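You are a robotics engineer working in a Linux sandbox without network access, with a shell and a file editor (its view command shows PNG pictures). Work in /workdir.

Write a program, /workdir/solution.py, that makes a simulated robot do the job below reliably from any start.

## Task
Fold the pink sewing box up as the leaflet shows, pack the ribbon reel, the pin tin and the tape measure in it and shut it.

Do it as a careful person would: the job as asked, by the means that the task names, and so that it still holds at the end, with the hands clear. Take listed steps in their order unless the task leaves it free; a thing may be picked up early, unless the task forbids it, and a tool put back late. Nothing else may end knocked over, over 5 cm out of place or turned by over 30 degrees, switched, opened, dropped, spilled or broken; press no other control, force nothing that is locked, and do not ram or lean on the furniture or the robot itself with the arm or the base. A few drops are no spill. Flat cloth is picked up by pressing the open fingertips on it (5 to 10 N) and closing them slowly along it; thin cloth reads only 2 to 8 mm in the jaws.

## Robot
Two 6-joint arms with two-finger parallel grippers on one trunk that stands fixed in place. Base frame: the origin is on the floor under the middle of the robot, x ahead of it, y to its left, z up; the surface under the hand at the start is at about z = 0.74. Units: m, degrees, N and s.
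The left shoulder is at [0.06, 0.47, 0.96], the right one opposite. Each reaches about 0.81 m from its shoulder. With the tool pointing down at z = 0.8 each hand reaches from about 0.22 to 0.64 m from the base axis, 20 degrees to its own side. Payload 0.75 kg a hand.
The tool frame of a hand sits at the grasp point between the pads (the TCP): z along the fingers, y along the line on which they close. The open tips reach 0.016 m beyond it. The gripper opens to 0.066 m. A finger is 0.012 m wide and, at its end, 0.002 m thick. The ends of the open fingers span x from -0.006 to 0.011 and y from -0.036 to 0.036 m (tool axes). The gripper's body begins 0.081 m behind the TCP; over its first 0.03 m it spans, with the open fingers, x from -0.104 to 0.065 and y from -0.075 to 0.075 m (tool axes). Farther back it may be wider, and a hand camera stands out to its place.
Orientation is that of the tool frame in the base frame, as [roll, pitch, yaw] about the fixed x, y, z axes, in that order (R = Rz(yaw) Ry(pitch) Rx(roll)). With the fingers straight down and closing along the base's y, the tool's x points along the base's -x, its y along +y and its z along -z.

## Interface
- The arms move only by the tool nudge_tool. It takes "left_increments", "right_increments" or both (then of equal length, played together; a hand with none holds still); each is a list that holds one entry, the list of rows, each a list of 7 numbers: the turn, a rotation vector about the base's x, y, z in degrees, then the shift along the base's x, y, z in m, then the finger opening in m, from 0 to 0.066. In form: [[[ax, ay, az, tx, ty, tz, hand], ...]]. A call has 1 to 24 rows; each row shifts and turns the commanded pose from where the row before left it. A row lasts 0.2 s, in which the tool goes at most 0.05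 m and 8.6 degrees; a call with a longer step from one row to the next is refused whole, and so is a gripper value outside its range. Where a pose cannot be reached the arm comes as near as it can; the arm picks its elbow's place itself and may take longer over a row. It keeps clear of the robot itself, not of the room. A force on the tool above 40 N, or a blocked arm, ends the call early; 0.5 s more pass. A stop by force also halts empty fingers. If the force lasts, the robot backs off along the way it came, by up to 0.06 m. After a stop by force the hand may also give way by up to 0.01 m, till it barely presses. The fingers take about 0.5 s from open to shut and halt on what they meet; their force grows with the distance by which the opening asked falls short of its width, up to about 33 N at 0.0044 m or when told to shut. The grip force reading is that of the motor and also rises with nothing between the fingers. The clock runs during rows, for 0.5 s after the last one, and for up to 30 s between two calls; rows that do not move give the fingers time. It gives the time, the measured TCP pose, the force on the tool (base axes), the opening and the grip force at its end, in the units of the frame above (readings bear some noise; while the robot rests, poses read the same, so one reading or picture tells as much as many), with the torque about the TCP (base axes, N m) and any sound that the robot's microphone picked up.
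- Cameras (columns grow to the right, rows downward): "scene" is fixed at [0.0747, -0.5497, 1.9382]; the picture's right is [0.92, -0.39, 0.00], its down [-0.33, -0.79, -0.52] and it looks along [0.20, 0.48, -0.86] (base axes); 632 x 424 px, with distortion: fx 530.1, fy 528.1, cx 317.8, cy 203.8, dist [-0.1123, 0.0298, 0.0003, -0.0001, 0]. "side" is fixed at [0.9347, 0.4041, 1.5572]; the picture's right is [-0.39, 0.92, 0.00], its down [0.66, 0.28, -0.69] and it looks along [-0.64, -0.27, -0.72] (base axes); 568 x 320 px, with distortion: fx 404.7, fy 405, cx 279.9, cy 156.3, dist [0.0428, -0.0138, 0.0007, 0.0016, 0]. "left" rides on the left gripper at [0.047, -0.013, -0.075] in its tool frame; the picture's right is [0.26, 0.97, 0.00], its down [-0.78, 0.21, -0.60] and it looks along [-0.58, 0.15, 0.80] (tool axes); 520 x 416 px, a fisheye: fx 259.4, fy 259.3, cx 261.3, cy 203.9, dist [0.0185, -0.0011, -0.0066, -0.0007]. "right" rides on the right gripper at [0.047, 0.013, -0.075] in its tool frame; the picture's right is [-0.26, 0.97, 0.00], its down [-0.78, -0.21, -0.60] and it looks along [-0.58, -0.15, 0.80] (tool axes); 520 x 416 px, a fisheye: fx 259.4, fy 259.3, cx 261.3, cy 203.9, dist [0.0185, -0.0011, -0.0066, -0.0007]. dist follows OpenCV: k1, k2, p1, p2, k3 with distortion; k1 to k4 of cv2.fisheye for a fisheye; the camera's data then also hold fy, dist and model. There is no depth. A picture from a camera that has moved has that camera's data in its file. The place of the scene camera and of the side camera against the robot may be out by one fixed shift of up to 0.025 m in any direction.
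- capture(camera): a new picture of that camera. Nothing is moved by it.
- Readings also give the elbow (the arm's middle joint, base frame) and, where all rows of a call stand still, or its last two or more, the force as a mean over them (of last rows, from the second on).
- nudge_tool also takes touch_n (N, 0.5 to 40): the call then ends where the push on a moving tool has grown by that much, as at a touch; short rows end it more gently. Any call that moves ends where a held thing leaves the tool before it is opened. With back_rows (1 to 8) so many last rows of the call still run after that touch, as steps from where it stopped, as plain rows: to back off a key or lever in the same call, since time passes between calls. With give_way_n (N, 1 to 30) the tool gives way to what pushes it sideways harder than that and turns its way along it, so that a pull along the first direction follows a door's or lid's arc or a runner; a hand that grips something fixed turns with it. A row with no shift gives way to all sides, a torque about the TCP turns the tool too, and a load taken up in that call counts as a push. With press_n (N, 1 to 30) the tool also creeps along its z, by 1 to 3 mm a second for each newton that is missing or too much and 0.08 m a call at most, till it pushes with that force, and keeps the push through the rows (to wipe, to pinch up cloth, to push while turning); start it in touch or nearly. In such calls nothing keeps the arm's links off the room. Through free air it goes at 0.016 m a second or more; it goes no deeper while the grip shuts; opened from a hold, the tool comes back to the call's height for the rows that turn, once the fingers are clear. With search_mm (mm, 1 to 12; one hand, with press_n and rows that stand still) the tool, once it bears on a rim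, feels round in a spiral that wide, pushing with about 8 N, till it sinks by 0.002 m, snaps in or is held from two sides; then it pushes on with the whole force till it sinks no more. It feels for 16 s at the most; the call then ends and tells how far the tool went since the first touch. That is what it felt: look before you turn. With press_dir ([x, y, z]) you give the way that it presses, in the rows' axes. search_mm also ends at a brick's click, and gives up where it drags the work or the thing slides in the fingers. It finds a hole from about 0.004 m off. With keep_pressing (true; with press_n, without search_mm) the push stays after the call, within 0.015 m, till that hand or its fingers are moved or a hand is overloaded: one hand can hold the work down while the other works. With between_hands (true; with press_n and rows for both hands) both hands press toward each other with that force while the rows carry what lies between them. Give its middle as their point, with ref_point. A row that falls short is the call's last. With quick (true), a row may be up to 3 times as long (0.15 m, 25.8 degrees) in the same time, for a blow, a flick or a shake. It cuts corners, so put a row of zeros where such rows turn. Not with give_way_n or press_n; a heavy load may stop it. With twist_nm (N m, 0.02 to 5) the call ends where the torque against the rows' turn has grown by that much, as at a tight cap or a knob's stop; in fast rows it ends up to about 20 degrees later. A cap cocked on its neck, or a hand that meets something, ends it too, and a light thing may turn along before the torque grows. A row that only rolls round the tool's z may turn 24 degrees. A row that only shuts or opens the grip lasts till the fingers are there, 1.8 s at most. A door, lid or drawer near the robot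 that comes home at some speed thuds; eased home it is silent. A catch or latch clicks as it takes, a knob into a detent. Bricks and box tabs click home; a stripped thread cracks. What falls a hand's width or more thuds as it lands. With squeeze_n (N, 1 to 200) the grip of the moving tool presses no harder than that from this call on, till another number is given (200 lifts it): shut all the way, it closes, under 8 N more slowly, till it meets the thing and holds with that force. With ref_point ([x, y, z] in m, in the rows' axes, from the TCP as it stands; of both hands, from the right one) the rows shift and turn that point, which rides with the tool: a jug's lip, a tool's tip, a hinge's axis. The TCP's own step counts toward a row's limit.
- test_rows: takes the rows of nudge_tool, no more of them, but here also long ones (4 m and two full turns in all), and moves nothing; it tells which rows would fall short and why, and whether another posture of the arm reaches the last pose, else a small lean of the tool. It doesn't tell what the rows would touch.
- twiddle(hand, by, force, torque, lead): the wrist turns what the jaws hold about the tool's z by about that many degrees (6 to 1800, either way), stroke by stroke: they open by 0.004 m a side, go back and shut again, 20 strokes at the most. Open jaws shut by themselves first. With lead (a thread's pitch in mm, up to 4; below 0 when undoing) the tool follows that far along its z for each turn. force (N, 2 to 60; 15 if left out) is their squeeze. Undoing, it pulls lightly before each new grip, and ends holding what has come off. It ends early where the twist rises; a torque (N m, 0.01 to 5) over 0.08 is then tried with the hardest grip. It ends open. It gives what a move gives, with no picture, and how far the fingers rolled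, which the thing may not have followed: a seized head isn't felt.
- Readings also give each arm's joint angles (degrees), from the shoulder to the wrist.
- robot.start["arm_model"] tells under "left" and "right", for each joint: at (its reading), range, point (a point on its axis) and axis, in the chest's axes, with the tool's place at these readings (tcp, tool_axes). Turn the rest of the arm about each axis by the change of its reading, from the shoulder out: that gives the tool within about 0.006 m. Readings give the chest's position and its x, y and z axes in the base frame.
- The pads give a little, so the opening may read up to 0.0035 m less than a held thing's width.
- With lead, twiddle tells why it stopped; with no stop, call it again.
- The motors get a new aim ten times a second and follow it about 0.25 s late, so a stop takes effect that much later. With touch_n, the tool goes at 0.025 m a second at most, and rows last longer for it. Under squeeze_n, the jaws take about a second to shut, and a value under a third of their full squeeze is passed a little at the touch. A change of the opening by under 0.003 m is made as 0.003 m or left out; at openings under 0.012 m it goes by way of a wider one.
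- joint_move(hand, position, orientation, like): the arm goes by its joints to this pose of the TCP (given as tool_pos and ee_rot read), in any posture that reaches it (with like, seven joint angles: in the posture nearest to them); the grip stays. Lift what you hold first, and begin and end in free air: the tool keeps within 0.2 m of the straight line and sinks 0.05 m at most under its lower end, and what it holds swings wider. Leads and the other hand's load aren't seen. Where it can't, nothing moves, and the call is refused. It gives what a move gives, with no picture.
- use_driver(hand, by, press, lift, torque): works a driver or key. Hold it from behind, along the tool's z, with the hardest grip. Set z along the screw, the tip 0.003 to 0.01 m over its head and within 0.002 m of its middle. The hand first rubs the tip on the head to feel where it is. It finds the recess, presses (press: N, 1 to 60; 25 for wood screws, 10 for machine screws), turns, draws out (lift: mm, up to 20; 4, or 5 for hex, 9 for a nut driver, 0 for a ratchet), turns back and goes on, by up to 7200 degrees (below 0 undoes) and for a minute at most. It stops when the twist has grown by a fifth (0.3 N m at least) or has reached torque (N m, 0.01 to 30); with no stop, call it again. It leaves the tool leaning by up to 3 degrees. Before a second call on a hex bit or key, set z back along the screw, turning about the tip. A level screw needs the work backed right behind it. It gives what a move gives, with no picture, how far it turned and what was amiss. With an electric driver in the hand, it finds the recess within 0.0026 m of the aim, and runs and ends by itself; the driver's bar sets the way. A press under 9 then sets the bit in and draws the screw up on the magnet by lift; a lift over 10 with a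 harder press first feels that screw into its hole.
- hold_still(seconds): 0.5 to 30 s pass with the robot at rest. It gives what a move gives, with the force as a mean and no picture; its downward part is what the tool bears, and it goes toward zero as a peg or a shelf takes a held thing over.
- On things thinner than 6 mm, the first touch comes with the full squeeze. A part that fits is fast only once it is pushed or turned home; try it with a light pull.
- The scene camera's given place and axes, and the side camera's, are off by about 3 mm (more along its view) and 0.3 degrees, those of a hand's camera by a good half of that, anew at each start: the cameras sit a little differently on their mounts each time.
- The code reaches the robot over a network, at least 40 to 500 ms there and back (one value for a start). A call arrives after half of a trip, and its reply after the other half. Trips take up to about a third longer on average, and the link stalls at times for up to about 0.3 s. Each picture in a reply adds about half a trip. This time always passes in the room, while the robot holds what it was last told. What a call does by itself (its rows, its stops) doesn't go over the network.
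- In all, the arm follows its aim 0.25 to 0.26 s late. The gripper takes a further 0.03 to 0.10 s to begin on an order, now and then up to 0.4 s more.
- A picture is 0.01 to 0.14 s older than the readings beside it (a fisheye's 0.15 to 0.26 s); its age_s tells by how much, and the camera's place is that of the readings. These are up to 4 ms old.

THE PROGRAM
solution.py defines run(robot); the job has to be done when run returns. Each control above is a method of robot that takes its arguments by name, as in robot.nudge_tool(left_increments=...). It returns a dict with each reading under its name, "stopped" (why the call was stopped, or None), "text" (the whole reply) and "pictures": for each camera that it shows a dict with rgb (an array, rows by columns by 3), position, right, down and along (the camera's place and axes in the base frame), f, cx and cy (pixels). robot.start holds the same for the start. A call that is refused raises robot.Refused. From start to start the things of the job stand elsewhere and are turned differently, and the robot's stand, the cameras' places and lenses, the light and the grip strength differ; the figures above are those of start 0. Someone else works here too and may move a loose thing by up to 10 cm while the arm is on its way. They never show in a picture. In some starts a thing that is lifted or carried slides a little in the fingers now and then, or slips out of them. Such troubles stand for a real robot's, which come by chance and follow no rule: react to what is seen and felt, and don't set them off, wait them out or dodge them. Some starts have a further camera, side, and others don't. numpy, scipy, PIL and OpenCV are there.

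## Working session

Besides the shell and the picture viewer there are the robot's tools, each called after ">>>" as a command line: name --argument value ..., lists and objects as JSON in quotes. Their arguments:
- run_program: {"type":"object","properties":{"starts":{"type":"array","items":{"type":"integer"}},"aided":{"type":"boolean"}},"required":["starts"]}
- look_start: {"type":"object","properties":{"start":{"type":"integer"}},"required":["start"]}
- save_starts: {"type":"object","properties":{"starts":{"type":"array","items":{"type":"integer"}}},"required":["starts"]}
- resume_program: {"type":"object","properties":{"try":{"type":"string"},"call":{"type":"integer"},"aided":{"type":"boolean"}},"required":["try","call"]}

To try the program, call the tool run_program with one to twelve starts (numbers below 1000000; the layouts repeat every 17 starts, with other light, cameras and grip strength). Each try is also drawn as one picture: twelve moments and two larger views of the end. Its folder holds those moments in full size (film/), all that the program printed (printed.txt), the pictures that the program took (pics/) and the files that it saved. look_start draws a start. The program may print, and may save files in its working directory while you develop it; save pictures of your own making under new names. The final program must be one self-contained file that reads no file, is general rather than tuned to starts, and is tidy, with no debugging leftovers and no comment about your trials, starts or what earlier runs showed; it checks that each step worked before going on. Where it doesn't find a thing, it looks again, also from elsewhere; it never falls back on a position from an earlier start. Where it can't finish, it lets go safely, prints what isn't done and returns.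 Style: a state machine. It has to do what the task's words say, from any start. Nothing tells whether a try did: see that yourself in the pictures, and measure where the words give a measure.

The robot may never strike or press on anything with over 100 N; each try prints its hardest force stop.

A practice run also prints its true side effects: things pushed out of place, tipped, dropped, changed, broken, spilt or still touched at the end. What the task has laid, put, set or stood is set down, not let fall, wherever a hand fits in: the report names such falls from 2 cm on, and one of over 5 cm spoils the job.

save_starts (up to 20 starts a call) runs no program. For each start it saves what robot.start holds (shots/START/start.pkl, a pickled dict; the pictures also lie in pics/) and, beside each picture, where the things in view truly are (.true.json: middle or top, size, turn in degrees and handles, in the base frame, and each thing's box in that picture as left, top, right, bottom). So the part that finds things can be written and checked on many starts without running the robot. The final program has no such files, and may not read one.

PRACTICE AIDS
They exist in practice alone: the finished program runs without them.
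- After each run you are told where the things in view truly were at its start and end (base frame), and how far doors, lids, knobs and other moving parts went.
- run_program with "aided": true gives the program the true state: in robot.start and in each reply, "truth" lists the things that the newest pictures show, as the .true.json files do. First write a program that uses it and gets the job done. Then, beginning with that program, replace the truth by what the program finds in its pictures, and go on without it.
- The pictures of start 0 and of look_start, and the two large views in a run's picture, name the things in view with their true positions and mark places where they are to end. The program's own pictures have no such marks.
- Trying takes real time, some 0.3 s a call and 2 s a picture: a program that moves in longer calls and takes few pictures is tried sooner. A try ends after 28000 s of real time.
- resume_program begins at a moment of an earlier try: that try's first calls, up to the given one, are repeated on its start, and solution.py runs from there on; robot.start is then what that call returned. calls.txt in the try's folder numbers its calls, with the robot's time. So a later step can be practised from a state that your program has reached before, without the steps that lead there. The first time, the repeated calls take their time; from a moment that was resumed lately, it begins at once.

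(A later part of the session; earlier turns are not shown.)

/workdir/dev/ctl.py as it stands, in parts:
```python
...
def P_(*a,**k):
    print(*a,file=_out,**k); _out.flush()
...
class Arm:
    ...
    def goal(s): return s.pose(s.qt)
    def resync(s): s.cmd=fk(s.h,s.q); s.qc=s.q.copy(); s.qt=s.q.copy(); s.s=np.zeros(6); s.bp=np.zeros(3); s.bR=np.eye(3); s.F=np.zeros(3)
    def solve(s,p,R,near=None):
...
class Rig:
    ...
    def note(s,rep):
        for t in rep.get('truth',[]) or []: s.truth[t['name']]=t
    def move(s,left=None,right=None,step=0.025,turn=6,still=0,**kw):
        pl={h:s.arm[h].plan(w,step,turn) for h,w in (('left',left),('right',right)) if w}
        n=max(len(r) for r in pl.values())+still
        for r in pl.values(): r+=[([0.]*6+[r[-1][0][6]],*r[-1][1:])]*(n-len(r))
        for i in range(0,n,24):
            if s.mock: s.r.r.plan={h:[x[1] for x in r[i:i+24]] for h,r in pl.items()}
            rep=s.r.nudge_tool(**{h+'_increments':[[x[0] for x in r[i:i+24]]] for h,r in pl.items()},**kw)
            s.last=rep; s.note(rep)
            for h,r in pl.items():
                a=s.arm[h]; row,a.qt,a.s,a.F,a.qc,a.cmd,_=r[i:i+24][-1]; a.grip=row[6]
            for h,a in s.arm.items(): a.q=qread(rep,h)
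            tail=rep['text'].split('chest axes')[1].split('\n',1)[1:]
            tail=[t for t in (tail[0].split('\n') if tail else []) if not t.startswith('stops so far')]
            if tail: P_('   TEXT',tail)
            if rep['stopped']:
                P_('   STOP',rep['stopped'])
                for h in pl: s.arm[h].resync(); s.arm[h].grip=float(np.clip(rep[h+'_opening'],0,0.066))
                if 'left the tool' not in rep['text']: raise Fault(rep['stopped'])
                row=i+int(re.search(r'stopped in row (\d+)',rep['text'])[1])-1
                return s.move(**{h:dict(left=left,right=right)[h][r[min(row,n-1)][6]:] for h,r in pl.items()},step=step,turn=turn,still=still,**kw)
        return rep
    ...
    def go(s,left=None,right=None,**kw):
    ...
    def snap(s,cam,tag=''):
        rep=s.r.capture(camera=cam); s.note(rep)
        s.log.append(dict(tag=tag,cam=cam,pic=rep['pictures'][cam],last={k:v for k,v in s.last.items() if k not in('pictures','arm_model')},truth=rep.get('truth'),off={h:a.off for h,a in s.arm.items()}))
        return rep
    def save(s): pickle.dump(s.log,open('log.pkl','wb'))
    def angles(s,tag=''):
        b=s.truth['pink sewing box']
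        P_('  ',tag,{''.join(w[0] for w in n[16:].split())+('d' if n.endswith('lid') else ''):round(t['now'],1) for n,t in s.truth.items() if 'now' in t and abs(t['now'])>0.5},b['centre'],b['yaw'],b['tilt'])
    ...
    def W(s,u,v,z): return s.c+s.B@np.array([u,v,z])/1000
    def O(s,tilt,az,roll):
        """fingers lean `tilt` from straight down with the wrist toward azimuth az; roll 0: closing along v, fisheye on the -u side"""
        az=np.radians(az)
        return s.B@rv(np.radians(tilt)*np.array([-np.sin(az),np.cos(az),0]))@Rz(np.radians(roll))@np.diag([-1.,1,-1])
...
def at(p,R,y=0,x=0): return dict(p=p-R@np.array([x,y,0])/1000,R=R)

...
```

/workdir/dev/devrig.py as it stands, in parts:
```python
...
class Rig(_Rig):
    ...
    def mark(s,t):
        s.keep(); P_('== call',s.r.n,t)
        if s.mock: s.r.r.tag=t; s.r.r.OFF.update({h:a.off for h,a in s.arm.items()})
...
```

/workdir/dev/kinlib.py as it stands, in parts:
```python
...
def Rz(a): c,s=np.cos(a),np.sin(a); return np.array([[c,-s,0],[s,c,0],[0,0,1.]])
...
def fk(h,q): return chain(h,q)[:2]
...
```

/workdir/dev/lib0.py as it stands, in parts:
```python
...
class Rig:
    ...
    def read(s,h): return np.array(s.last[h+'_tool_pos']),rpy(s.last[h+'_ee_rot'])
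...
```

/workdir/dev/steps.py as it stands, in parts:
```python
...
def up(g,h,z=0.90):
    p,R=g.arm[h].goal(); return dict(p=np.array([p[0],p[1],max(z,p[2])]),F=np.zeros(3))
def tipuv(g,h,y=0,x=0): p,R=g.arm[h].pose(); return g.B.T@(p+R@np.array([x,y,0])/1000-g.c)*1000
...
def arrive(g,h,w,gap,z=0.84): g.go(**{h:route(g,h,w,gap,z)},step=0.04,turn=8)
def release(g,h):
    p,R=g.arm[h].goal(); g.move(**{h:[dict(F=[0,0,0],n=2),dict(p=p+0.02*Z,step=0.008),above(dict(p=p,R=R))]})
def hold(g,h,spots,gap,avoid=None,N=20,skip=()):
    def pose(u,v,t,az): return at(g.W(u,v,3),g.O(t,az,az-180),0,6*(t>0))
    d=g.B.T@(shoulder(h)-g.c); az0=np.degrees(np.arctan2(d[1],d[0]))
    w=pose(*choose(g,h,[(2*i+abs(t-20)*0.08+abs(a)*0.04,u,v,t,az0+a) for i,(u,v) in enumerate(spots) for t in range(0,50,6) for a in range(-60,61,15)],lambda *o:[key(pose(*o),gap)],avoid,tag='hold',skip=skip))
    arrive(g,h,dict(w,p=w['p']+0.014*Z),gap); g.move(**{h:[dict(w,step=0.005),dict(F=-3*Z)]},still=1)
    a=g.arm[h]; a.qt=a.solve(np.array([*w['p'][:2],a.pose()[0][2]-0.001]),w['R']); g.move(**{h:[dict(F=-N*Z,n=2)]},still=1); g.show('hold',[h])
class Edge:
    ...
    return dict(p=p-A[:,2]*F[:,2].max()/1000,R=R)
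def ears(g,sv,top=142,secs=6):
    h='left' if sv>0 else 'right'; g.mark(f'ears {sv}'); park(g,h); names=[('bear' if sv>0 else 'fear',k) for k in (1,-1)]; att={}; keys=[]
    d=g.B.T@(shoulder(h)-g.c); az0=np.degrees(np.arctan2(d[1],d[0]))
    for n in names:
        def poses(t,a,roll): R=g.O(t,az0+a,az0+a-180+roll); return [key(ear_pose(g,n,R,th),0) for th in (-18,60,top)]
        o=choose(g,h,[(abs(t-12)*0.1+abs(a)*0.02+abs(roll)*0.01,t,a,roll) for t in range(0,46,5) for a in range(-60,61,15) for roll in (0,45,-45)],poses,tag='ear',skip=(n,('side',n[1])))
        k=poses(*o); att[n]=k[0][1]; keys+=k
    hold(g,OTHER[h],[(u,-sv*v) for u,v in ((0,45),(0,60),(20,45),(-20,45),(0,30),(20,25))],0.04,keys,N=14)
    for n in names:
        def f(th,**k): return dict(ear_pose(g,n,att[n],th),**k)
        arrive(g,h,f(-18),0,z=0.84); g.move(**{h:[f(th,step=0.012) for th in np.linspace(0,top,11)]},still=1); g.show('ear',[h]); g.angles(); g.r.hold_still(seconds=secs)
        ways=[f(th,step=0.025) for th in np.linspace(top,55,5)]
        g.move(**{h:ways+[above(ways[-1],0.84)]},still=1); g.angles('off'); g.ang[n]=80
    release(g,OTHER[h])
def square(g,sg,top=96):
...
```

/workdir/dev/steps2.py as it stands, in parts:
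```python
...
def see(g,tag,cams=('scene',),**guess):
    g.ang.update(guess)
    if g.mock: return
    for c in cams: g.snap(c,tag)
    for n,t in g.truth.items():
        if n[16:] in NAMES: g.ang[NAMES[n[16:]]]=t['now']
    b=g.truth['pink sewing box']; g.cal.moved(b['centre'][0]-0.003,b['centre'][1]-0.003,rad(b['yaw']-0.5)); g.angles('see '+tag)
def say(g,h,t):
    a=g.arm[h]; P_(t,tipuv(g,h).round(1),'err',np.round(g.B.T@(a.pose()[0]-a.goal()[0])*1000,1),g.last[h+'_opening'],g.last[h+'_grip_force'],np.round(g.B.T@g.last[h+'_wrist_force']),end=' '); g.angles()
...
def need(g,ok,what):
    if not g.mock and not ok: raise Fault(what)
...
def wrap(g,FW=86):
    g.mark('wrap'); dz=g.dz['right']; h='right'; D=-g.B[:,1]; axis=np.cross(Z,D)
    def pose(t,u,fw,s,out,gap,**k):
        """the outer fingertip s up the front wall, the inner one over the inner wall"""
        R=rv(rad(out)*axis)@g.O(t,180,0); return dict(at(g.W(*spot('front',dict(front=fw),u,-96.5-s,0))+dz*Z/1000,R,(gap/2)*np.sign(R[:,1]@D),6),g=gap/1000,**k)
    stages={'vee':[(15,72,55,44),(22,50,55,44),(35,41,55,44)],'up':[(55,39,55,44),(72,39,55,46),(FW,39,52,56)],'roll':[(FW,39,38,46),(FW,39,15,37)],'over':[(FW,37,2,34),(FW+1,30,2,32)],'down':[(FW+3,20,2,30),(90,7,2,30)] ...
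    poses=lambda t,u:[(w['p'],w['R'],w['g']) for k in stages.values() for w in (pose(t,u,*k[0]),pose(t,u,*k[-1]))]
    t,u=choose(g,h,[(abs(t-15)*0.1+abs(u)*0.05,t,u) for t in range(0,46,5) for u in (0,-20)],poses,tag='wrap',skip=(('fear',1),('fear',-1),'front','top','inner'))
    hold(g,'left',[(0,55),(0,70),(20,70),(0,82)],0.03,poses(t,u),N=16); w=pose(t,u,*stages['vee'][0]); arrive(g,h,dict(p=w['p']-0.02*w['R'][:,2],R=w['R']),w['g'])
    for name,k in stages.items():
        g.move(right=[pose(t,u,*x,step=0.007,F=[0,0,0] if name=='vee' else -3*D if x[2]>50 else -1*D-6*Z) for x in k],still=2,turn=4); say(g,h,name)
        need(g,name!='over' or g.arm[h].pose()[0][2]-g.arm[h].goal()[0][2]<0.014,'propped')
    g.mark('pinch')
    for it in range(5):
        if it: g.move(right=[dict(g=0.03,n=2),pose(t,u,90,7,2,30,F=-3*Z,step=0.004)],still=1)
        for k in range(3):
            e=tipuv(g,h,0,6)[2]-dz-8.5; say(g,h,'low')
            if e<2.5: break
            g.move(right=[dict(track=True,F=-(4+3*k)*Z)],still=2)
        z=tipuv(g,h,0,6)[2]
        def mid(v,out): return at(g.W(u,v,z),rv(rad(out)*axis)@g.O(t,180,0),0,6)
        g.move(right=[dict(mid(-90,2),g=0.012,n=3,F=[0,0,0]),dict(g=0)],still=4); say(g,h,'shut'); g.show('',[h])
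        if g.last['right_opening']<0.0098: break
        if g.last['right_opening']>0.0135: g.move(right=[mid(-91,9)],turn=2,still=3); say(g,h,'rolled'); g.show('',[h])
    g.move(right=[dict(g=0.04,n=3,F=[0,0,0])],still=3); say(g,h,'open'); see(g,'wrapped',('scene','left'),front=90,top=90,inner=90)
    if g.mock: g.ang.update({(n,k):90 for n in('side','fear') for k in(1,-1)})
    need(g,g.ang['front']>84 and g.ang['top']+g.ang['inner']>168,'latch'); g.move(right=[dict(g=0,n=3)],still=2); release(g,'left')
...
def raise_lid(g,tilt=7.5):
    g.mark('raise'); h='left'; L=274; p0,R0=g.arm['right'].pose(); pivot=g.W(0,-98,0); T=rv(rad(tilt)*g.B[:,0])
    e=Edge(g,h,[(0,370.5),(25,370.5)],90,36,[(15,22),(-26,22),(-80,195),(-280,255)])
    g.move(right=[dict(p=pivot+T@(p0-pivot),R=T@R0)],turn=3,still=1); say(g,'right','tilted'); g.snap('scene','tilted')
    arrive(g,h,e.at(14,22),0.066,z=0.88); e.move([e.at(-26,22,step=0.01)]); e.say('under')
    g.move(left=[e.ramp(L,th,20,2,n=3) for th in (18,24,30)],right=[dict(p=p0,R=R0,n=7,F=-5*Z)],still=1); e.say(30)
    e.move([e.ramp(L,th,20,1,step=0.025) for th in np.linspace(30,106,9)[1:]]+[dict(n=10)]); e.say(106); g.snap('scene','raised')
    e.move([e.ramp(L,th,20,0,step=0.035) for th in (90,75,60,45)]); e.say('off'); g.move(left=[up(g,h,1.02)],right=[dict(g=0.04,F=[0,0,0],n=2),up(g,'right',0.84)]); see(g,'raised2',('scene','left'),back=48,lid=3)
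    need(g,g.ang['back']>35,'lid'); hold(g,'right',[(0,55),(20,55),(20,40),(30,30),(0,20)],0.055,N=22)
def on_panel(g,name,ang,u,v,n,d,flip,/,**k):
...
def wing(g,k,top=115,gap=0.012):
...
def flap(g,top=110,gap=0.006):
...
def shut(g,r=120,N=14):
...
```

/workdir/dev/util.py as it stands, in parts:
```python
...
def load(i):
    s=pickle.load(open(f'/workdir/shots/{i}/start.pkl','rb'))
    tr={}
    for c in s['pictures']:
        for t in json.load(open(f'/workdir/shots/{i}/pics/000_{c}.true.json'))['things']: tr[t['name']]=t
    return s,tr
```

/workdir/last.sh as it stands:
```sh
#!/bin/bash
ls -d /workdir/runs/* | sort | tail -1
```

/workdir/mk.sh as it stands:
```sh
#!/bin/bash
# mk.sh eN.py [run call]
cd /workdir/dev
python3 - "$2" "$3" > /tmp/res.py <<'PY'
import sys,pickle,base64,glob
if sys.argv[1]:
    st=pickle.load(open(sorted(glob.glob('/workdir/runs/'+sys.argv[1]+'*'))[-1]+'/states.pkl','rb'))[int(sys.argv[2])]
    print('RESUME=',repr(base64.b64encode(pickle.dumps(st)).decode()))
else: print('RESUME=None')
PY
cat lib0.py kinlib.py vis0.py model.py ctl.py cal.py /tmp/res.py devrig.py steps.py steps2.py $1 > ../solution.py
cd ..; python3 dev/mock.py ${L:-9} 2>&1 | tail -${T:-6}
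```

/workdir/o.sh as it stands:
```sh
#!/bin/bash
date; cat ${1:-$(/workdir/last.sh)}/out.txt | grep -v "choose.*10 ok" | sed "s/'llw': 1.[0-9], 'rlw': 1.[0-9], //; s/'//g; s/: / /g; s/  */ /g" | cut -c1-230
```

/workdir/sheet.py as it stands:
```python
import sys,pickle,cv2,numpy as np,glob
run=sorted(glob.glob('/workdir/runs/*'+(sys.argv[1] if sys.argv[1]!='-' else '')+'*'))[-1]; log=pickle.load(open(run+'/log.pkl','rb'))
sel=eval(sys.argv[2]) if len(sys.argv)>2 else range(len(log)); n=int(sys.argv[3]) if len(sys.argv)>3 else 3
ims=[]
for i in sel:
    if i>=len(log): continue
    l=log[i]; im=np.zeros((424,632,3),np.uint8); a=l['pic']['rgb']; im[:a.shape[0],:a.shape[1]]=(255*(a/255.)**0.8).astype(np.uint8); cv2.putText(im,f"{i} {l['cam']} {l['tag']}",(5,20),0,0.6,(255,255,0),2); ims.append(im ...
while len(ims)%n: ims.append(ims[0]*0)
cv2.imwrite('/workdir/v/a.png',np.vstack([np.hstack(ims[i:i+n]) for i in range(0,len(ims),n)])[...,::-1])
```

View /workdir/runs/033_start15/film.png

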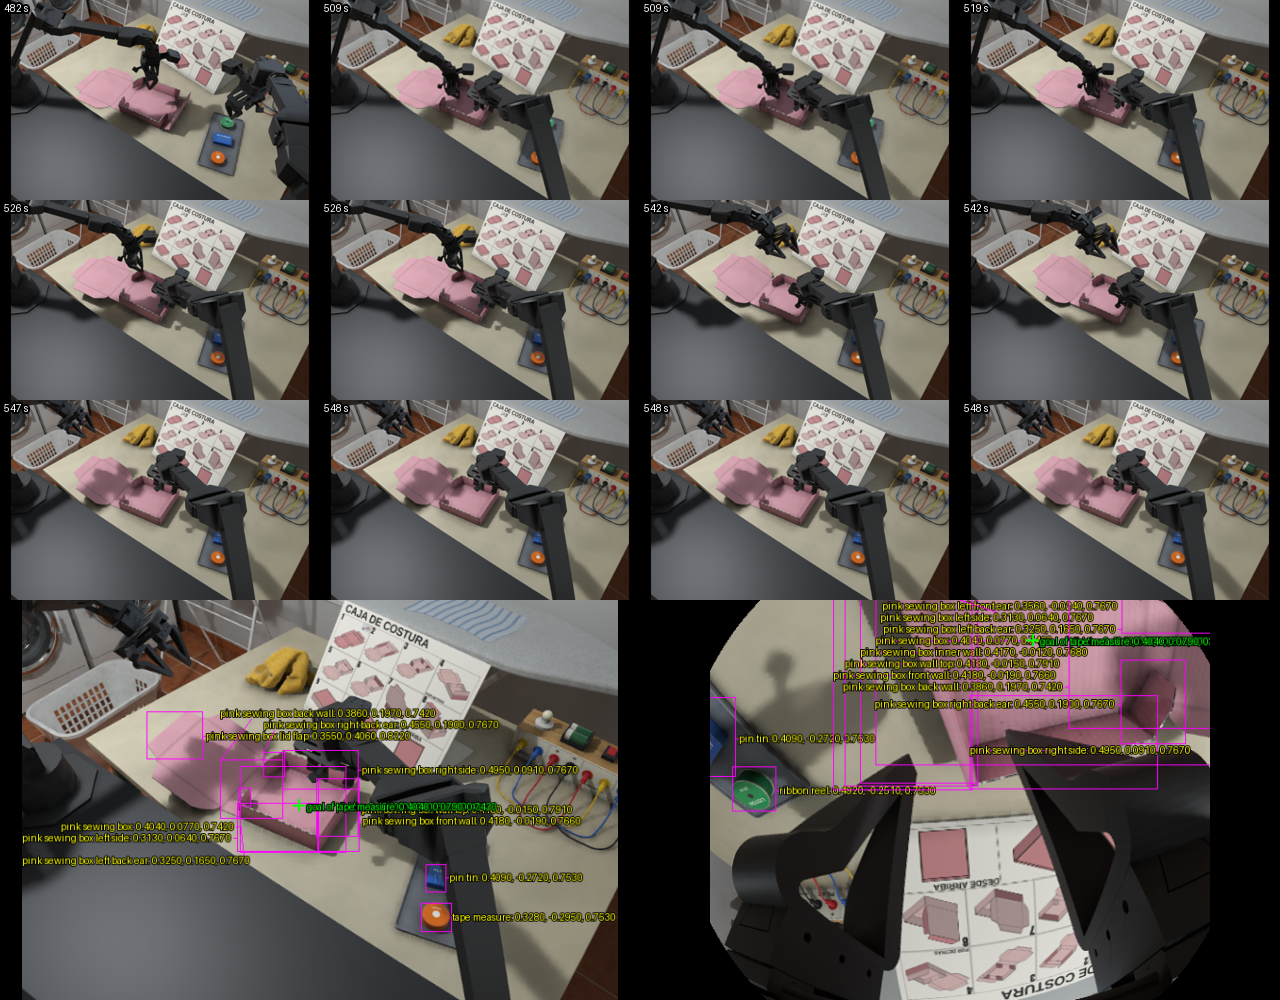

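```bash
cd /workdir/dev; python3 - <<'EOF'
s=open('ctl.py').read()
s=s.replace("def resync(s): s.cmd=fk(s.h,s.q); s.qc=s.q.copy(); s.qt=s.q.copy(); s.s=np.zeros(6); s.bp=np.zeros(3); s.bR=np.eye(3); s.F=np.zeros(3)","def resync(s): s.qt=s.q.copy()")
s=s.replace("                for h in pl: s.arm[h].resync();","                for a in s.arm.values(): a.cmd=fk(a.h,a.q)\n                for h in pl: s.arm[h].resync();")
s=s.replace("return s.move(**{h:dict(left=left,right=right)[h][r[min(row,n-1)][6]:] for h,r in pl.items()},step","return s.move(**{h:dict(left=left,right=right)[h][pl[h][min(row,n-1)][6]:] if h in pl else [{}] for h in s.arm},step")
open('ctl.py','w').write(s)
s=open('steps.py').read()
s=s.replace("def ears(g,sv,top=142,secs=6):","def ears(g,sv,top=142,secs=6,held=False):")
s=s.replace("    hold(g,OTHER[h],[(u,-sv*v) for u,v in ((0,45)","    if not held: hold(g,OTHER[h],[(u,-sv*v) for u,v in ((0,45)")
s=s.replace("arrive(g,h,f(-18),0,z=0.84); g.move(**{h:[f(th,step=0.012) for th in np.linspace(0,top,11)]},still=1)","t0=g.ang.get(n,0); arrive(g,h,f(t0-18),0,z=0.84); g.move(**{h:[f(th,step=0.012) for th in np.linspace(t0,top,11)]},still=1)")
s=s.replace("g.angles('off'); g.ang[n]=80\n    release(g,OTHER[h])","g.angles('off'); g.ang[n]=88\n    if not held: release(g,OTHER[h])")
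open('steps.py','w').write(s)
s=open('steps2.py').read()
a=s.index("    g.move(right=[dict(g=0.04,n=3,F=[0,0,0])],still=3)"); b=s.index("LID=(")
s=s[:a]+"""    v=tipuv(g,h,0,6)[1]; R=g.O(t,180,0)
    def over(z,**k): return dict(at(g.W(u,v+0.5,z+dz),R,0,6),**k)
    g.go(right=[dict(g=0.025,n=2,F=[0,0,0]),over(66),over(60,g=0,n=2)]); g.move(right=[over(52,step=0.004),dict(F=-14*Z,n=2)],still=5); say(g,h,'pressed')
    g.move(right=[over(62,F=[0,0,0],n=2),dict(g=0.03,n=2)]); g.go(right=[over(18)]); see(g,'wrapped',('scene','left'),front=90,top=90,inner=90)
    if g.mock: g.ang.update({(n,k):90 for n in('side','fear') for k in(1,-1)})
    need(g,g.ang['front']>84 and g.ang['top']+g.ang['inner']>168,'latch'); g.move(right=[dict(g=0,n=3),dict(F=-8*Z,n=2)],still=1); release(g,'left'); see(g,'held',('scene','left','right'))
"""+s[b:]
s=s.replace("g.move(right=[dict(p=pivot+T@(p0-pivot),R=T@R0)],turn=3,still=1)","g.move(right=[dict(p=pivot+T@(p0-pivot),R=T@R0,F=-3*Z)],turn=3,still=1)").replace("n=7,F=-5*Z","n=7,F=-8*Z")
s=s.replace("g.move(left=[up(g,h,1.02)],right=[dict(g=0.04,F=[0,0,0],n=2),up(g,'right',0.84)])","g.move(left=[up(g,h,1.02)])").replace("; hold(g,'right',[(0,55),(20,55),(20,40),(30,30),(0,20)],0.055,N=22)","")
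open('steps2.py','w').write(s)
EOF
cat > e20.py <<'EOF'
def run(robot):
    g=Rig(robot)
    try:
        if g.r.n<=219: wrap(g); ears(g,1,top=156,held=True); see(g,'bears')
        if g.ang.get('back',0)<30: raise_lid(g)
        for k in (1,-1):
            if g.ang.get(('wing',k),0)<30: wing(g,k)
        if g.ang.get('flap',0)<30: flap(g)
        g.mark('let go'); g.move(right=[dict(g=0.04,F=[0,0,0],n=2),up(g,'right',0.84)]); shut(g)
        g.mark('end')
    except Fault as e: P_('FAULT',e); g.snap('scene','fault')
    finally: g.save()
EOF
cd ..; L=15 T=40 ./mk.sh e20.py 030 219;  grep choose /tmp/mock/out.txt
```

```text
22 ears 1 {'hands': 14}
[(7, 'box', 'hold')]
start 15 calls 81 time 692.9
  choose wrap right [15  0] 10 ok
  choose hold left [ 20.   70.   18.  121.7] 7 box
  choose ear left [10  0  0] 10 ok
  choose ear left [10  0  0] 10 ok
  choose edge left [  0.  370.5  36.   20.    1. ] 10 ok
  choose wing left [18 -1] 10 ok
  choose vee left [20 -1] 10 ok
  choose wing left [12 -1] 10 ok
  choose vee left [14 -1] 10 ok
  choose flap left [ 0 -1 25] 10 ok
  choose vee left [-1] 10 ok
  choose push left [ 20  25 110] 10 ok
  choose stop right [ 0 36  0] 10 ok
```

```bash
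cd /workdir; sed -i "s/for roll in (0,45,-45)\],poses,tag='ear'/for roll in (0,45,-45)],poses,holder(g) if held else None,tag='ear'/" dev/steps.py; L=15 T=40 ./mk.sh e20.py 030 219
```

```text
[(7, 'box', 'hold')]
start 15 calls 81 time 692.7
```

>>> resume_program --try "030_start15" --call 219 --aided true

```text
start 15: the program ran to its end; ended at 586 s after 53 calls; force stops 0; side effects: sewing box front is still touched; sewing box inner is still touched; picture: runs/034_start15/film.png
truly, at the start (base frame, m): pink sewing box middle [0.404, 0.082, 0.741], turned -2.0 degrees; ribbon reel middle [0.492, -0.251, 0.753], turned -86.0 degrees; pink sewing box inside top [0.404, 0.084, 0.743], turned -2.0 degrees; pin tin middle [0.409, -0.272, 0.753], turned -72.0 degrees; tape measure middle [0.328, -0.295, 0.753], turned -66.0 degrees; pink sewing box left side middle [0.287, 0.086, 0.741], turned to 0.0 degrees (shut 90.0, open 0.0); notions tray middle [0.409, -0.272, 0.744], turned -76.0 degrees; pink sewing box left front ear middle [0.283, -0.037, 0.741], turned to -0.0 degrees (shut 90.0, open 0.0); pink sewing box front wall middle [0.399, -0.039, 0.741], turned to -0.0 degrees (shut 90.0, open 0.0); pink sewing box wall top middle [0.399, -0.067, 0.741], turned to -0.0 degrees (shut 90.0, open 0.0); pink sewing box left back ear middle [0.292, 0.206, 0.741], turned to 0.0 degrees (shut 90.0, open 0.0); pink sewing box inner wall middle [0.398, -0.095, 0.741], turned to 0.0 degrees (shut 90.0, open 0.0); pink sewing box back wall middle [0.408, 0.203, 0.741], turned to -0.0 degrees (shut 90.0, open 0.0); pink sewing box right side middle [0.52, 0.078, 0.741], turned to 0.0 degrees (shut 90.0, open 0.0); pink sewing box right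 front ear middle [0.515, -0.044, 0.741], turned to -0.0 degrees (shut 90.0, open 0.0); black test lead middle [0.717, -0.45, 0.758]
truly, at the end (base frame, m): pink sewing box middle [0.4, 0.066, 0.741], turned 8.0 degrees; ribbon reel middle [0.492, -0.251, 0.753], turned -86.0 degrees; pink sewing box inside top [0.4, 0.068, 0.743], turned 8.0 degrees; pin tin middle [0.409, -0.272, 0.753], turned -72.0 degrees; tape measure middle [0.328, -0.295, 0.753], turned -66.0 degrees; pink sewing box inner wall middle [0.413, -0.023, 0.768], turned to 105.5 degrees (shut 90.0, open 0.0); pink sewing box front wall middle [0.414, -0.029, 0.766], turned to 89.8 degrees (shut 90.0, open 0.0); pink sewing box wall top middle [0.413, -0.026, 0.791], turned to 74.8 degrees (shut 90.0, open 0.0); pink sewing box left front ear middle [0.351, -0.035, 0.767], turned to 89.6 degrees (shut 90.0, open 0.0); pink sewing box right front ear middle [0.475, -0.017, 0.766], turned to 89.6 degrees (shut 90.0, open 0.0); pink sewing box lid flap middle [0.361, 0.346, 0.912], turned to 1.5 degrees (shut 90.0, open 0.0); pink sewing box left side middle [0.309, 0.054, 0.766], turned to 88.6 degrees (shut 90.0, open 0.0); pink sewing box right side middle [0.491, 0.079, 0.766], turned to 89.7 degrees (shut 90.0, open 0.0); pink sewing box left back ear middle [0.324, 0.148, 0.767], turned to 93.5 degrees (shut 90.0, open 0.0); pink sewing box right back ear middle [0.451, 0.169, 0.766], turned to 86.4 degrees (shut 90.0, open 0.0); pink sewing box lid middle [0.372, 0.267, 0.834], turned to 7.4 degrees (shut 90.0, open 0.0)
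truly, parts that move: pink sewing box left side turns from 90 (shut) to 0 (open) degrees: 0 at the start, 0 to 90.2 on the way, 88.6 at the end; pink sewing box left front ear turns from 90 (shut) to 0 (open) degrees: -0 at the start, -0 to 94.4 on the way, 89.6 at the end; pink sewing box front wall turns from 90 (shut) to 0 (open) degrees: -0 at the start, -0 to 90.4 on the way, 89.8 at the end; pink sewing box wall top turns from 90 (shut) to 0 (open) degrees: -0 at the start, -0 to 97.5 on the way, 74.8 at the end; pink sewing box left back ear turns from 90 (shut) to 0 (open) degrees: 0 at the start, 0 to 157.7 on the way, 93.5 at the end; pink sewing box inner wall turns from 90 (shut) to 0 (open) degrees: 0 at the start, 0 to 109.1 on the way, 105.5 at the end; pink sewing box back wall turns from 90 (shut) to 0 (open) degrees: -0 at the start, -2.3 to 0.6 on the way, -2.3 at the end; pink sewing box right side turns from 90 (shut) to 0 (open) degrees: 0 at the start, 0 to 90.2 on the way, 89.7 at the end
```

```bash
cd /workdir; ./o.sh | sed -E 's/(ls|rs|lfe|rfe) (8[89]|90)\.[0-9], //g'
```

```text
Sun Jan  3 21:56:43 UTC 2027
== call 219 wrap
 choose hold left [ 20. 70. 18. 121.7] 7 box
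hold t=487.6 l p [24.3 65.9 8.7] err [1.3 0.7 0.9] [-0.3 -0.3 0.5] F [ 4.6 -5.1 16.4] q [ 43 34 104 5 25 -7] o 0.0302
vee [ 7.8 -121.5 45.8] err [ 2. -1.9 1.9] 0.0429 0.0 [-2. -4. -6.] {ls 82.0, lfe 85.2, fw 68.1, wt 55.8, lbe 78.5, iw 5.3, rs 79.1, rfe 84.1, rbe 67.1} [0.394, 0.067, 0.741] 8.0 0
up [ 3.7 -83.4 62.4] err [-2.1 1.3 -2.1] 0.0572 1.5 [ 1. -5. -9.] {ls 82.0, lfe 94.4, fw 89.6, wt 46.4, lbe 78.5, iw 5.5, rs 79.3, rfe 96.9, rbe 67.1} [0.394, 0.067, 0.741] 8.0 0
roll [ 3.1 -84.6 45.8] err [-2.7 -1.4 -2. ] 0.0376 0.7 [-8. -9. 5.] {lfe 91.5, fw 85.9, wt 88.4, lbe 78.5, iw 12.8, rfe 95.5, rbe 67.1} [0.394, 0.067, 0.741] 8.0 0
over [ 2.5 -84.7 32.8] err [-3.3 -1.1 -1.8] 0.032 0.6 [-8. -9. 8.] {fw 88.1, wt 97.5, lbe 78.5, iw 33.7, rbe 67.1} [0.394, 0.067, 0.741] 8.0 0
 TEXT [stopped in row 6 (right hand) the held thing left the tool; the commanded pose is now the measured one]
 STOP stopped in row 6 (right hand) the held thing left the tool; the commanded pose is now the measured one
down [ 4. -83.4 13.3] err [-1.8 -0.3 1.5] 0.0312 4.5 [-7. -8. -5.] {fw 88.5, wt 95.0, lbe 78.5, iw 56.8, bw 0.6, rbe 67.1} [0.395, 0.068, 0.742] 8.0 1
== call 230 pinch
low [ 4. -83.4 13.3] err [-1.8 -0.3 1.5] 0.0312 4.5 [-7. -8. -5.] {fw 88.5, wt 95.0, lbe 78.5, iw 56.8, bw 0.6, rbe 67.1} [0.395, 0.068, 0.742] 8.0 1
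shut [ 9. -92.7 12.5] err [ 3.2 -2.7 -0.9] 0.0085 25.7 [ 6. 4. -9.] {fw 89.9, wt 71.0, lbe 78.5, iw 109.1, rbe 67.1} [0.397, 0.07, 0.742] 9.0 0
 t=511.2 r p [ 9. -92.7 12.5] err [ 3.2 -2.7 -0.9] [-0.5 0.7 0.2] F [ 5.9 4. -9.4] q [ 55 49 72 -10 47 55] o 0.0085
pressed [ 6.3 -91.2 55.7] err [0.5 1. 1. ] 0.0 21.9 [ 8. 8. 20.] {fw 89.7, wt 69.9, lbe 78.5, iw 108.2, rbe 67.1} [0.397, 0.07, 0.741] 9.0 0
 see wrapped {fw 89.7, wt 69.7, lbe 78.5, iw 108.2, rbe 67.1} [0.397, 0.07, 0.741] 9.0 0
 see held {fw 89.9, wt 71.7, lbe 78.5, iw 108.5, rbe 67.1} [0.398, 0.07, 0.742] 9.0 0
== call 244 ears 1
ear t=536.9 l p [64.3 65.1 30.4] err [ 0.8 3.2 -1.2] [0.3 0.2 0.1] F [-9. 10.7 2.6] q [39 39 88 3 46 -8] o 0.0
 {fw 89.9, wt 71.9, lbe 78.4, iw 108.3, rbe 147.6} [0.398, 0.069, 0.742] 9.0 0
 off {fw 89.9, wt 71.9, lbe 78.4, iw 108.2, rbe 86.4} [0.399, 0.069, 0.742] 9.0 0
ear t=552.3 l p [-61.7 64.6 31.5] err [ 1.9 2.3 -0.8] [0.1 0. 0.1] F [-4.2 10.4 2.8] q [ 52 26 113 -2 28 9] o 0.0
 {fw 89.9, wt 72.0, lbe 157.5, iw 108.2, rbe 86.4} [0.399, 0.069, 0.741] 9.0 0
 off {fw 89.9, wt 72.1, lbe 93.6, iw 108.1, rbe 86.4} [0.399, 0.069, 0.741] 9.0 0
 see bears {fw 89.9, wt 72.1, lbe 93.6, iw 108.1, rbe 86.4} [0.399, 0.069, 0.741] 9.0 0
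== call 257 raise
tilted [ -2.6 -97.8 19.1] err [-0.5 -0.2 -0.2] 0.0083 25.7 [ 9. 12. 0.] {fw 89.9, wt 72.0, lbe 93.6, iw 108.2, bw -2.3, ld -1.2, rbe 86.4} [0.399, 0.068, 0.753] 8.0 7
under [-24.6 22.6] dz 0 F [ 8. 2. -8.] {fw 89.9, wt 72.1, lbe 93.6, iw 108.0, bw -2.3, ld -0.8, rbe 86.4} [0.401, 0.066, 0.753] 8.0 7
30 [-52.5 122.7] dz 0 F [-2. 1. -7.] {fw 90.4, wt 74.8, lbe 93.6, iw 105.5, bw -2.3, ld 13.8, llw 1.3, lf 1.8, rlw 1.3, rbe 86.4} [0.4, 0.066, 0.745] 8.0 2
106 [-364. 248.] dz 0 F [-6. 10. -3.] {fw 90.3, wt 74.9, lbe 93.6, iw 105.4, bw -2.3, ld 22.7, llw 1.3, lf 2.0, rlw 1.3, rbe 86.4} [0.4, 0.066, 0.744] 8.0 1
off [-94.2 179.7] dz 0 F [-1. -2. 3.] {fw 89.8, wt 74.7, lbe 93.6, iw 105.6, bw -2.3, ld 7.8, llw 1.3, lf 1.5, rlw 1.3, rbe 86.4} [0.4, 0.066, 0.741] 8.0 0
 see raised2 {fw 89.8, wt 74.8, lbe 93.5, iw 105.5, bw -2.3, ld 7.4, llw 1.3, lf 1.5, rlw 1.3, rbe 86.4} [0.4, 0.066, 0.741] 8.0 0
FAULT lid
```

```bash
cd /workdir; python3 - <<'EOF'
import pickle
log=pickle.load(open('runs/034_start15/log.pkl','rb'))
for i,l in enumerate(log): print(i,l['cam'],l['tag'],[t['name'][16:] for t in l['truth'] if t['name'].startswith('pink')])
print([t for t in log[-1]['truth'] if 'lid' in t['name']][:2]); print(log[-1]['last'].keys())
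EOF
python3 sheet.py - "[4,7,8]" 3
```

```text
0 scene wrapped ['', 'inside', 'inner wall', 'front wall', 'wall top', 'left front ear', 'back wall', 'right back ear', 'right front ear', 'left back ear', 'right side', 'left side', 'lid']
1 left wrapped ['', 'inside', 'inner wall', 'front wall', 'wall top', 'left front ear', 'back wall', 'right back ear', 'right front ear', 'left back ear', 'right side', 'left side', 'lid']
2 scene held ['', 'inside', 'inner wall', 'front wall', 'wall top', 'left front ear', 'right front ear', 'left side', 'right back ear', 'right side', 'left back ear', 'back wall', 'lid']
3 left held ['', 'inside', 'inner wall', 'front wall', 'wall top', 'left front ear', 'right front ear', 'left side', 'right back ear', 'right side', 'left back ear', 'back wall', 'lid']
4 right held ['', 'inside', 'inner wall', 'front wall', 'wall top', 'left front ear', 'right front ear', 'left side', 'right back ear', 'right side', 'left back ear', 'back wall', 'lid']
5 scene bears ['', 'inside', 'inner wall', 'front wall', 'wall top', 'left front ear', 'right front ear', 'left back ear', 'left side', 'back wall', 'right side', 'right back ear', 'left lid wing']
6 scene tilted ['', 'inside', 'inner wall', 'front wall', 'wall top', 'left front ear', 'right front ear', 'left back ear', 'back wall', 'left side', 'right side', 'left lid wing', 'lid']
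7 scene raised ['', 'inside', 'inner wall', 'front wall', 'wall top', 'lid flap', 'left front ear', 'right front ear', 'left side', 'right side', 'lid', 'left lid wing', 'right lid wing']
8 scene raised2 ['', 'inside', 'inner wall', 'front wall', 'wall top', 'left front ear', 'right front ear', 'lid flap', 'left side', 'right side', 'left back ear', 'right back ear', 'lid']
9 left raised2 ['', 'inside', 'inner wall', 'front wall', 'wall top', 'left front ear', 'right front ear', 'lid flap', 'left side', 'right side', 'left back ear', 'right back ear', 'lid']
10 scene fault ['', 'inside', 'inner wall', 'front wall', 'wall top', 'left front ear', 'right front ear', 'lid flap', 'left side', 'right side', 'left back ear', 'right back ear', 'lid']
[{'name': 'pink sewing box lid flap', 'centre': [0.361, 0.346, 0.912], 'handles': [[0.36, 0.355, 0.921]], 'moves': 'turns', 'axis': [0.99, 0.14, 0.0], 'pivot': [0.363, 0.332, 0.897], 'now': 1.5, 'shut_open': [90.0, 0.0]}, {'name': 'pink sewing box lid', 'centre': [0.372, 0.267, 0.834], 'moves': 'turns', 'axis': [0.99, 0.14, 0.0], 'pivot': [0.381, 0.201, 0.771], 'now': 7.4, 'shut_open': [90.0, 0.0]}]
dict_keys(['stopped', 'text', 'time_s', 'left_tool_pos', 'left_ee_rot', 'left_wrist_force', 'left_moment', 'left_opening', 'left_grip_force', 'left_joint angles', 'left_elbow', 'right_tool_pos', 'right_ee_rot', 'right_wrist_force', 'right_moment', 'right_opening', 'right_grip_force', 'right_joint angles', 'right_elbow', "left joints allow a turn about the tool's z of", 'chest position', 'chest axes', 'truth'])
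```

View /workdir/v/a.png

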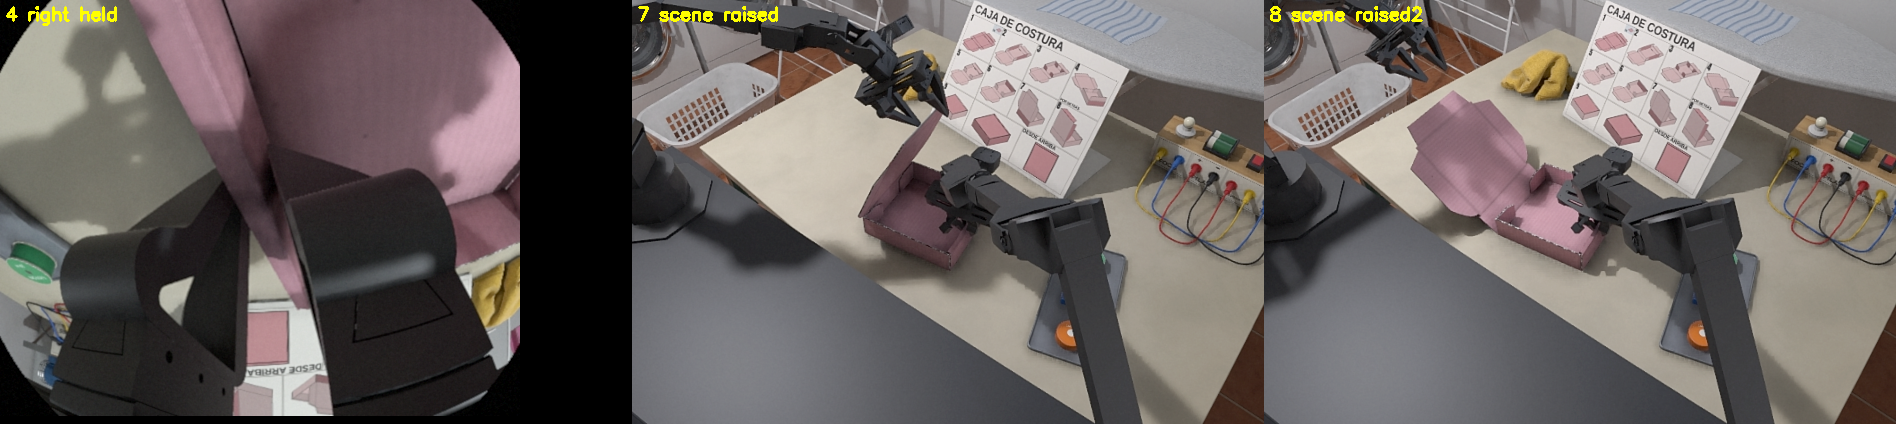

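```bash
cd /workdir/dev; python3 - <<'EOF'
s=open('ctl.py').read()
s=s.replace("""        for t in rep.get('truth',[]) or []: s.truth[t['name']]=t
""","""        fresh={t['name']:t for t in rep.get('truth',[]) or []}; s.truth.update(fresh); b='pink sewing box'
        if b+' lid' in fresh and b+' back wall' not in fresh and b in fresh and b+' back wall' in s.truth:
            d=Rz(np.radians(fresh[b]['yaw'])).T@(np.array(fresh[b+' lid']['pivot'])-fresh[b]['centre']); s.truth[b+' back wall']=dict(s.truth[b+' back wall'],now=float(np.degrees(np.arctan2(d[2],d[1]-0.0965))))
""")
open('ctl.py','w').write(s)
s=open('steps2.py').read()
a=s.index("    v=tipuv(g,h,0,6)[1]; R=g.O(t,180,0)"); b=s.index("    if g.mock: g.ang.update({(n,k):90")
s=s[:a]+"""    v=tipuv(g,h,0,6)[1]; R=g.O(t,180,0)
    def over(z,**k): return dict(at(g.W(u,v,z+dz),R,0,6),**k)
    for it,N in enumerate((12,12,16,9)):
        if it: g.move(right=[dict(g=0.02,n=2,F=[0,0,0]),over(24)],still=1); g.move(right=[dict(g=0,n=3)],still=2,squeeze_n=200); say(g,h,'again')
        rep=g.move(right=[dict(g=0,n=3,F=-4*Z),over(5,F=-16*Z,step=0.003,track=True)],still=5,squeeze_n=N); say(g,h,('slid',N))
        if 'click' in rep['text'] or g.mock: break
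    g.move(right=[dict(g=0.025,n=2,F=[0,0,0])],squeeze_n=200); g.go(right=[over(18)]); see(g,'wrapped',('scene','left'),front=90,top=90,inner=90)
"""+s[b:]
s=s.replace("need(g,g.ang['back']>35,'lid')","need(g,g.ang['back']>28,'lid')").replace("np.linspace(30,106,9)[1:]]+[dict(n=10)]","np.linspace(30,106,9)[1:]]+[dict(n=18)]")
open('steps2.py','w').write(s)
EOF
cd ..; L=15 T=40 ./mk.sh e20.py 030 219
```

```text
[(7, 'box', 'hold')]
start 15 calls 80 time 691.2
```

>>> resume_program --try "030_start15" --call 219 --aided true

```text
start 15: the program ran to its end; ended at 720 s after 120 calls; force stops 1, the hardest at 89 N; side effects: sewing box roll is still touched; sewing box lid is still touched; picture: runs/035_start15/film.png
truly, at the start (base frame, m): pink sewing box middle [0.404, 0.082, 0.741], turned -2.0 degrees; ribbon reel middle [0.492, -0.251, 0.753], turned -86.0 degrees; pink sewing box inside top [0.404, 0.084, 0.743], turned -2.0 degrees; pin tin middle [0.409, -0.272, 0.753], turned -72.0 degrees; tape measure middle [0.328, -0.295, 0.753], turned -66.0 degrees; pink sewing box left side middle [0.287, 0.086, 0.741], turned to 0.0 degrees (shut 90.0, open 0.0); notions tray middle [0.409, -0.272, 0.744], turned -76.0 degrees; pink sewing box left front ear middle [0.283, -0.037, 0.741], turned to -0.0 degrees (shut 90.0, open 0.0); pink sewing box front wall middle [0.399, -0.039, 0.741], turned to -0.0 degrees (shut 90.0, open 0.0); pink sewing box wall top middle [0.399, -0.067, 0.741], turned to -0.0 degrees (shut 90.0, open 0.0); pink sewing box left back ear middle [0.292, 0.206, 0.741], turned to 0.0 degrees (shut 90.0, open 0.0); pink sewing box inner wall middle [0.398, -0.095, 0.741], turned to 0.0 degrees (shut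 90.0, open 0.0); pink sewing box back wall middle [0.408, 0.203, 0.741], turned to -0.0 degrees (shut 90.0, open 0.0); pink sewing box right side middle [0.52, 0.078, 0.741], turned to 0.0 degrees (shut 90.0, open 0.0); pink sewing box right front ear middle [0.515, -0.044, 0.741], turned to -0.0 degrees (shut 90.0, open 0.0); black test lead middle [0.717, -0.45, 0.758]
truly, at the end (base frame, m): pink sewing box middle [0.392, 0.066, 0.742], turned 10.0 degrees; ribbon reel middle [0.492, -0.251, 0.753], turned -86.0 degrees; pink sewing box inside top [0.392, 0.068, 0.743], turned 10.0 degrees; pin tin middle [0.409, -0.272, 0.753], turned -72.0 degrees; tape measure middle [0.328, -0.295, 0.753], turned -66.0 degrees; pink sewing box wall top middle [0.409, -0.025, 0.791], turned to 81.6 degrees (shut 90.0, open 0.0); pink sewing box lid flap middle [0.33, 0.402, 0.757], turned to 51.0 degrees (shut 90.0, open 0.0); pink sewing box front wall middle [0.409, -0.029, 0.766], turned to 89.7 degrees (shut 90.0, open 0.0); pink sewing box inner wall middle [0.408, -0.022, 0.767], turned to 97.5 degrees (shut 90.0, open 0.0); pink sewing box right front ear middle [0.47, -0.014, 0.766], turned to 89.6 degrees (shut 90.0, open 0.0); pink sewing box left front ear middle [0.347, -0.037, 0.767], turned to 89.6 degrees (shut 90.0, open 0.0); pink sewing box lid middle [0.349, 0.3, 0.741], turned to 0.0 degrees (shut 90.0, open 0.0); pink sewing box right lid wing middle [0.443, 0.32, 0.759], turned to 62.4 degrees (shut 90.0, open 0.0); pink sewing box right side middle [0.482, 0.083, 0.766], turned to 89.7 degrees (shut 90.0, open 0.0); pink sewing box left side middle [0.301, 0.05, 0.766], turned to 88.9 degrees (shut 90.0, open 0.0); pink sewing box left lid wing middle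 [0.25, 0.285, 0.756], turned to 47.4 degrees (shut 90.0, open 0.0)
truly, parts that move: pink sewing box left side turns from 90 (shut) to 0 (open) degrees: 0 at the start, 0 to 90.1 on the way, 88.9 at the end; pink sewing box left front ear turns from 90 (shut) to 0 (open) degrees: -0 at the start, -0 to 90.9 on the way, 89.6 at the end; pink sewing box front wall turns from 90 (shut) to 0 (open) degrees: -0 at the start, -0 to 90.5 on the way, 89.7 at the end; pink sewing box wall top turns from 90 (shut) to 0 (open) degrees: -0 at the start, -0 to 97.2 on the way, 81.6 at the end; pink sewing box left back ear turns from 90 (shut) to 0 (open) degrees: 0 at the start, 0 to 157.7 on the way, 93.6 at the end; pink sewing box inner wall turns from 90 (shut) to 0 (open) degrees: 0 at the start, 0 to 109.6 on the way, 97.5 at the end; pink sewing box back wall turns from 90 (shut) to 0 (open) degrees: -0 at the start, -2.3 to 90.5 on the way, 90.5 at the end; pink sewing box right side turns from 90 (shut) to 0 (open) degrees: 0 at the start, 0 to 90.1 on the way, 89.7 at the end
```

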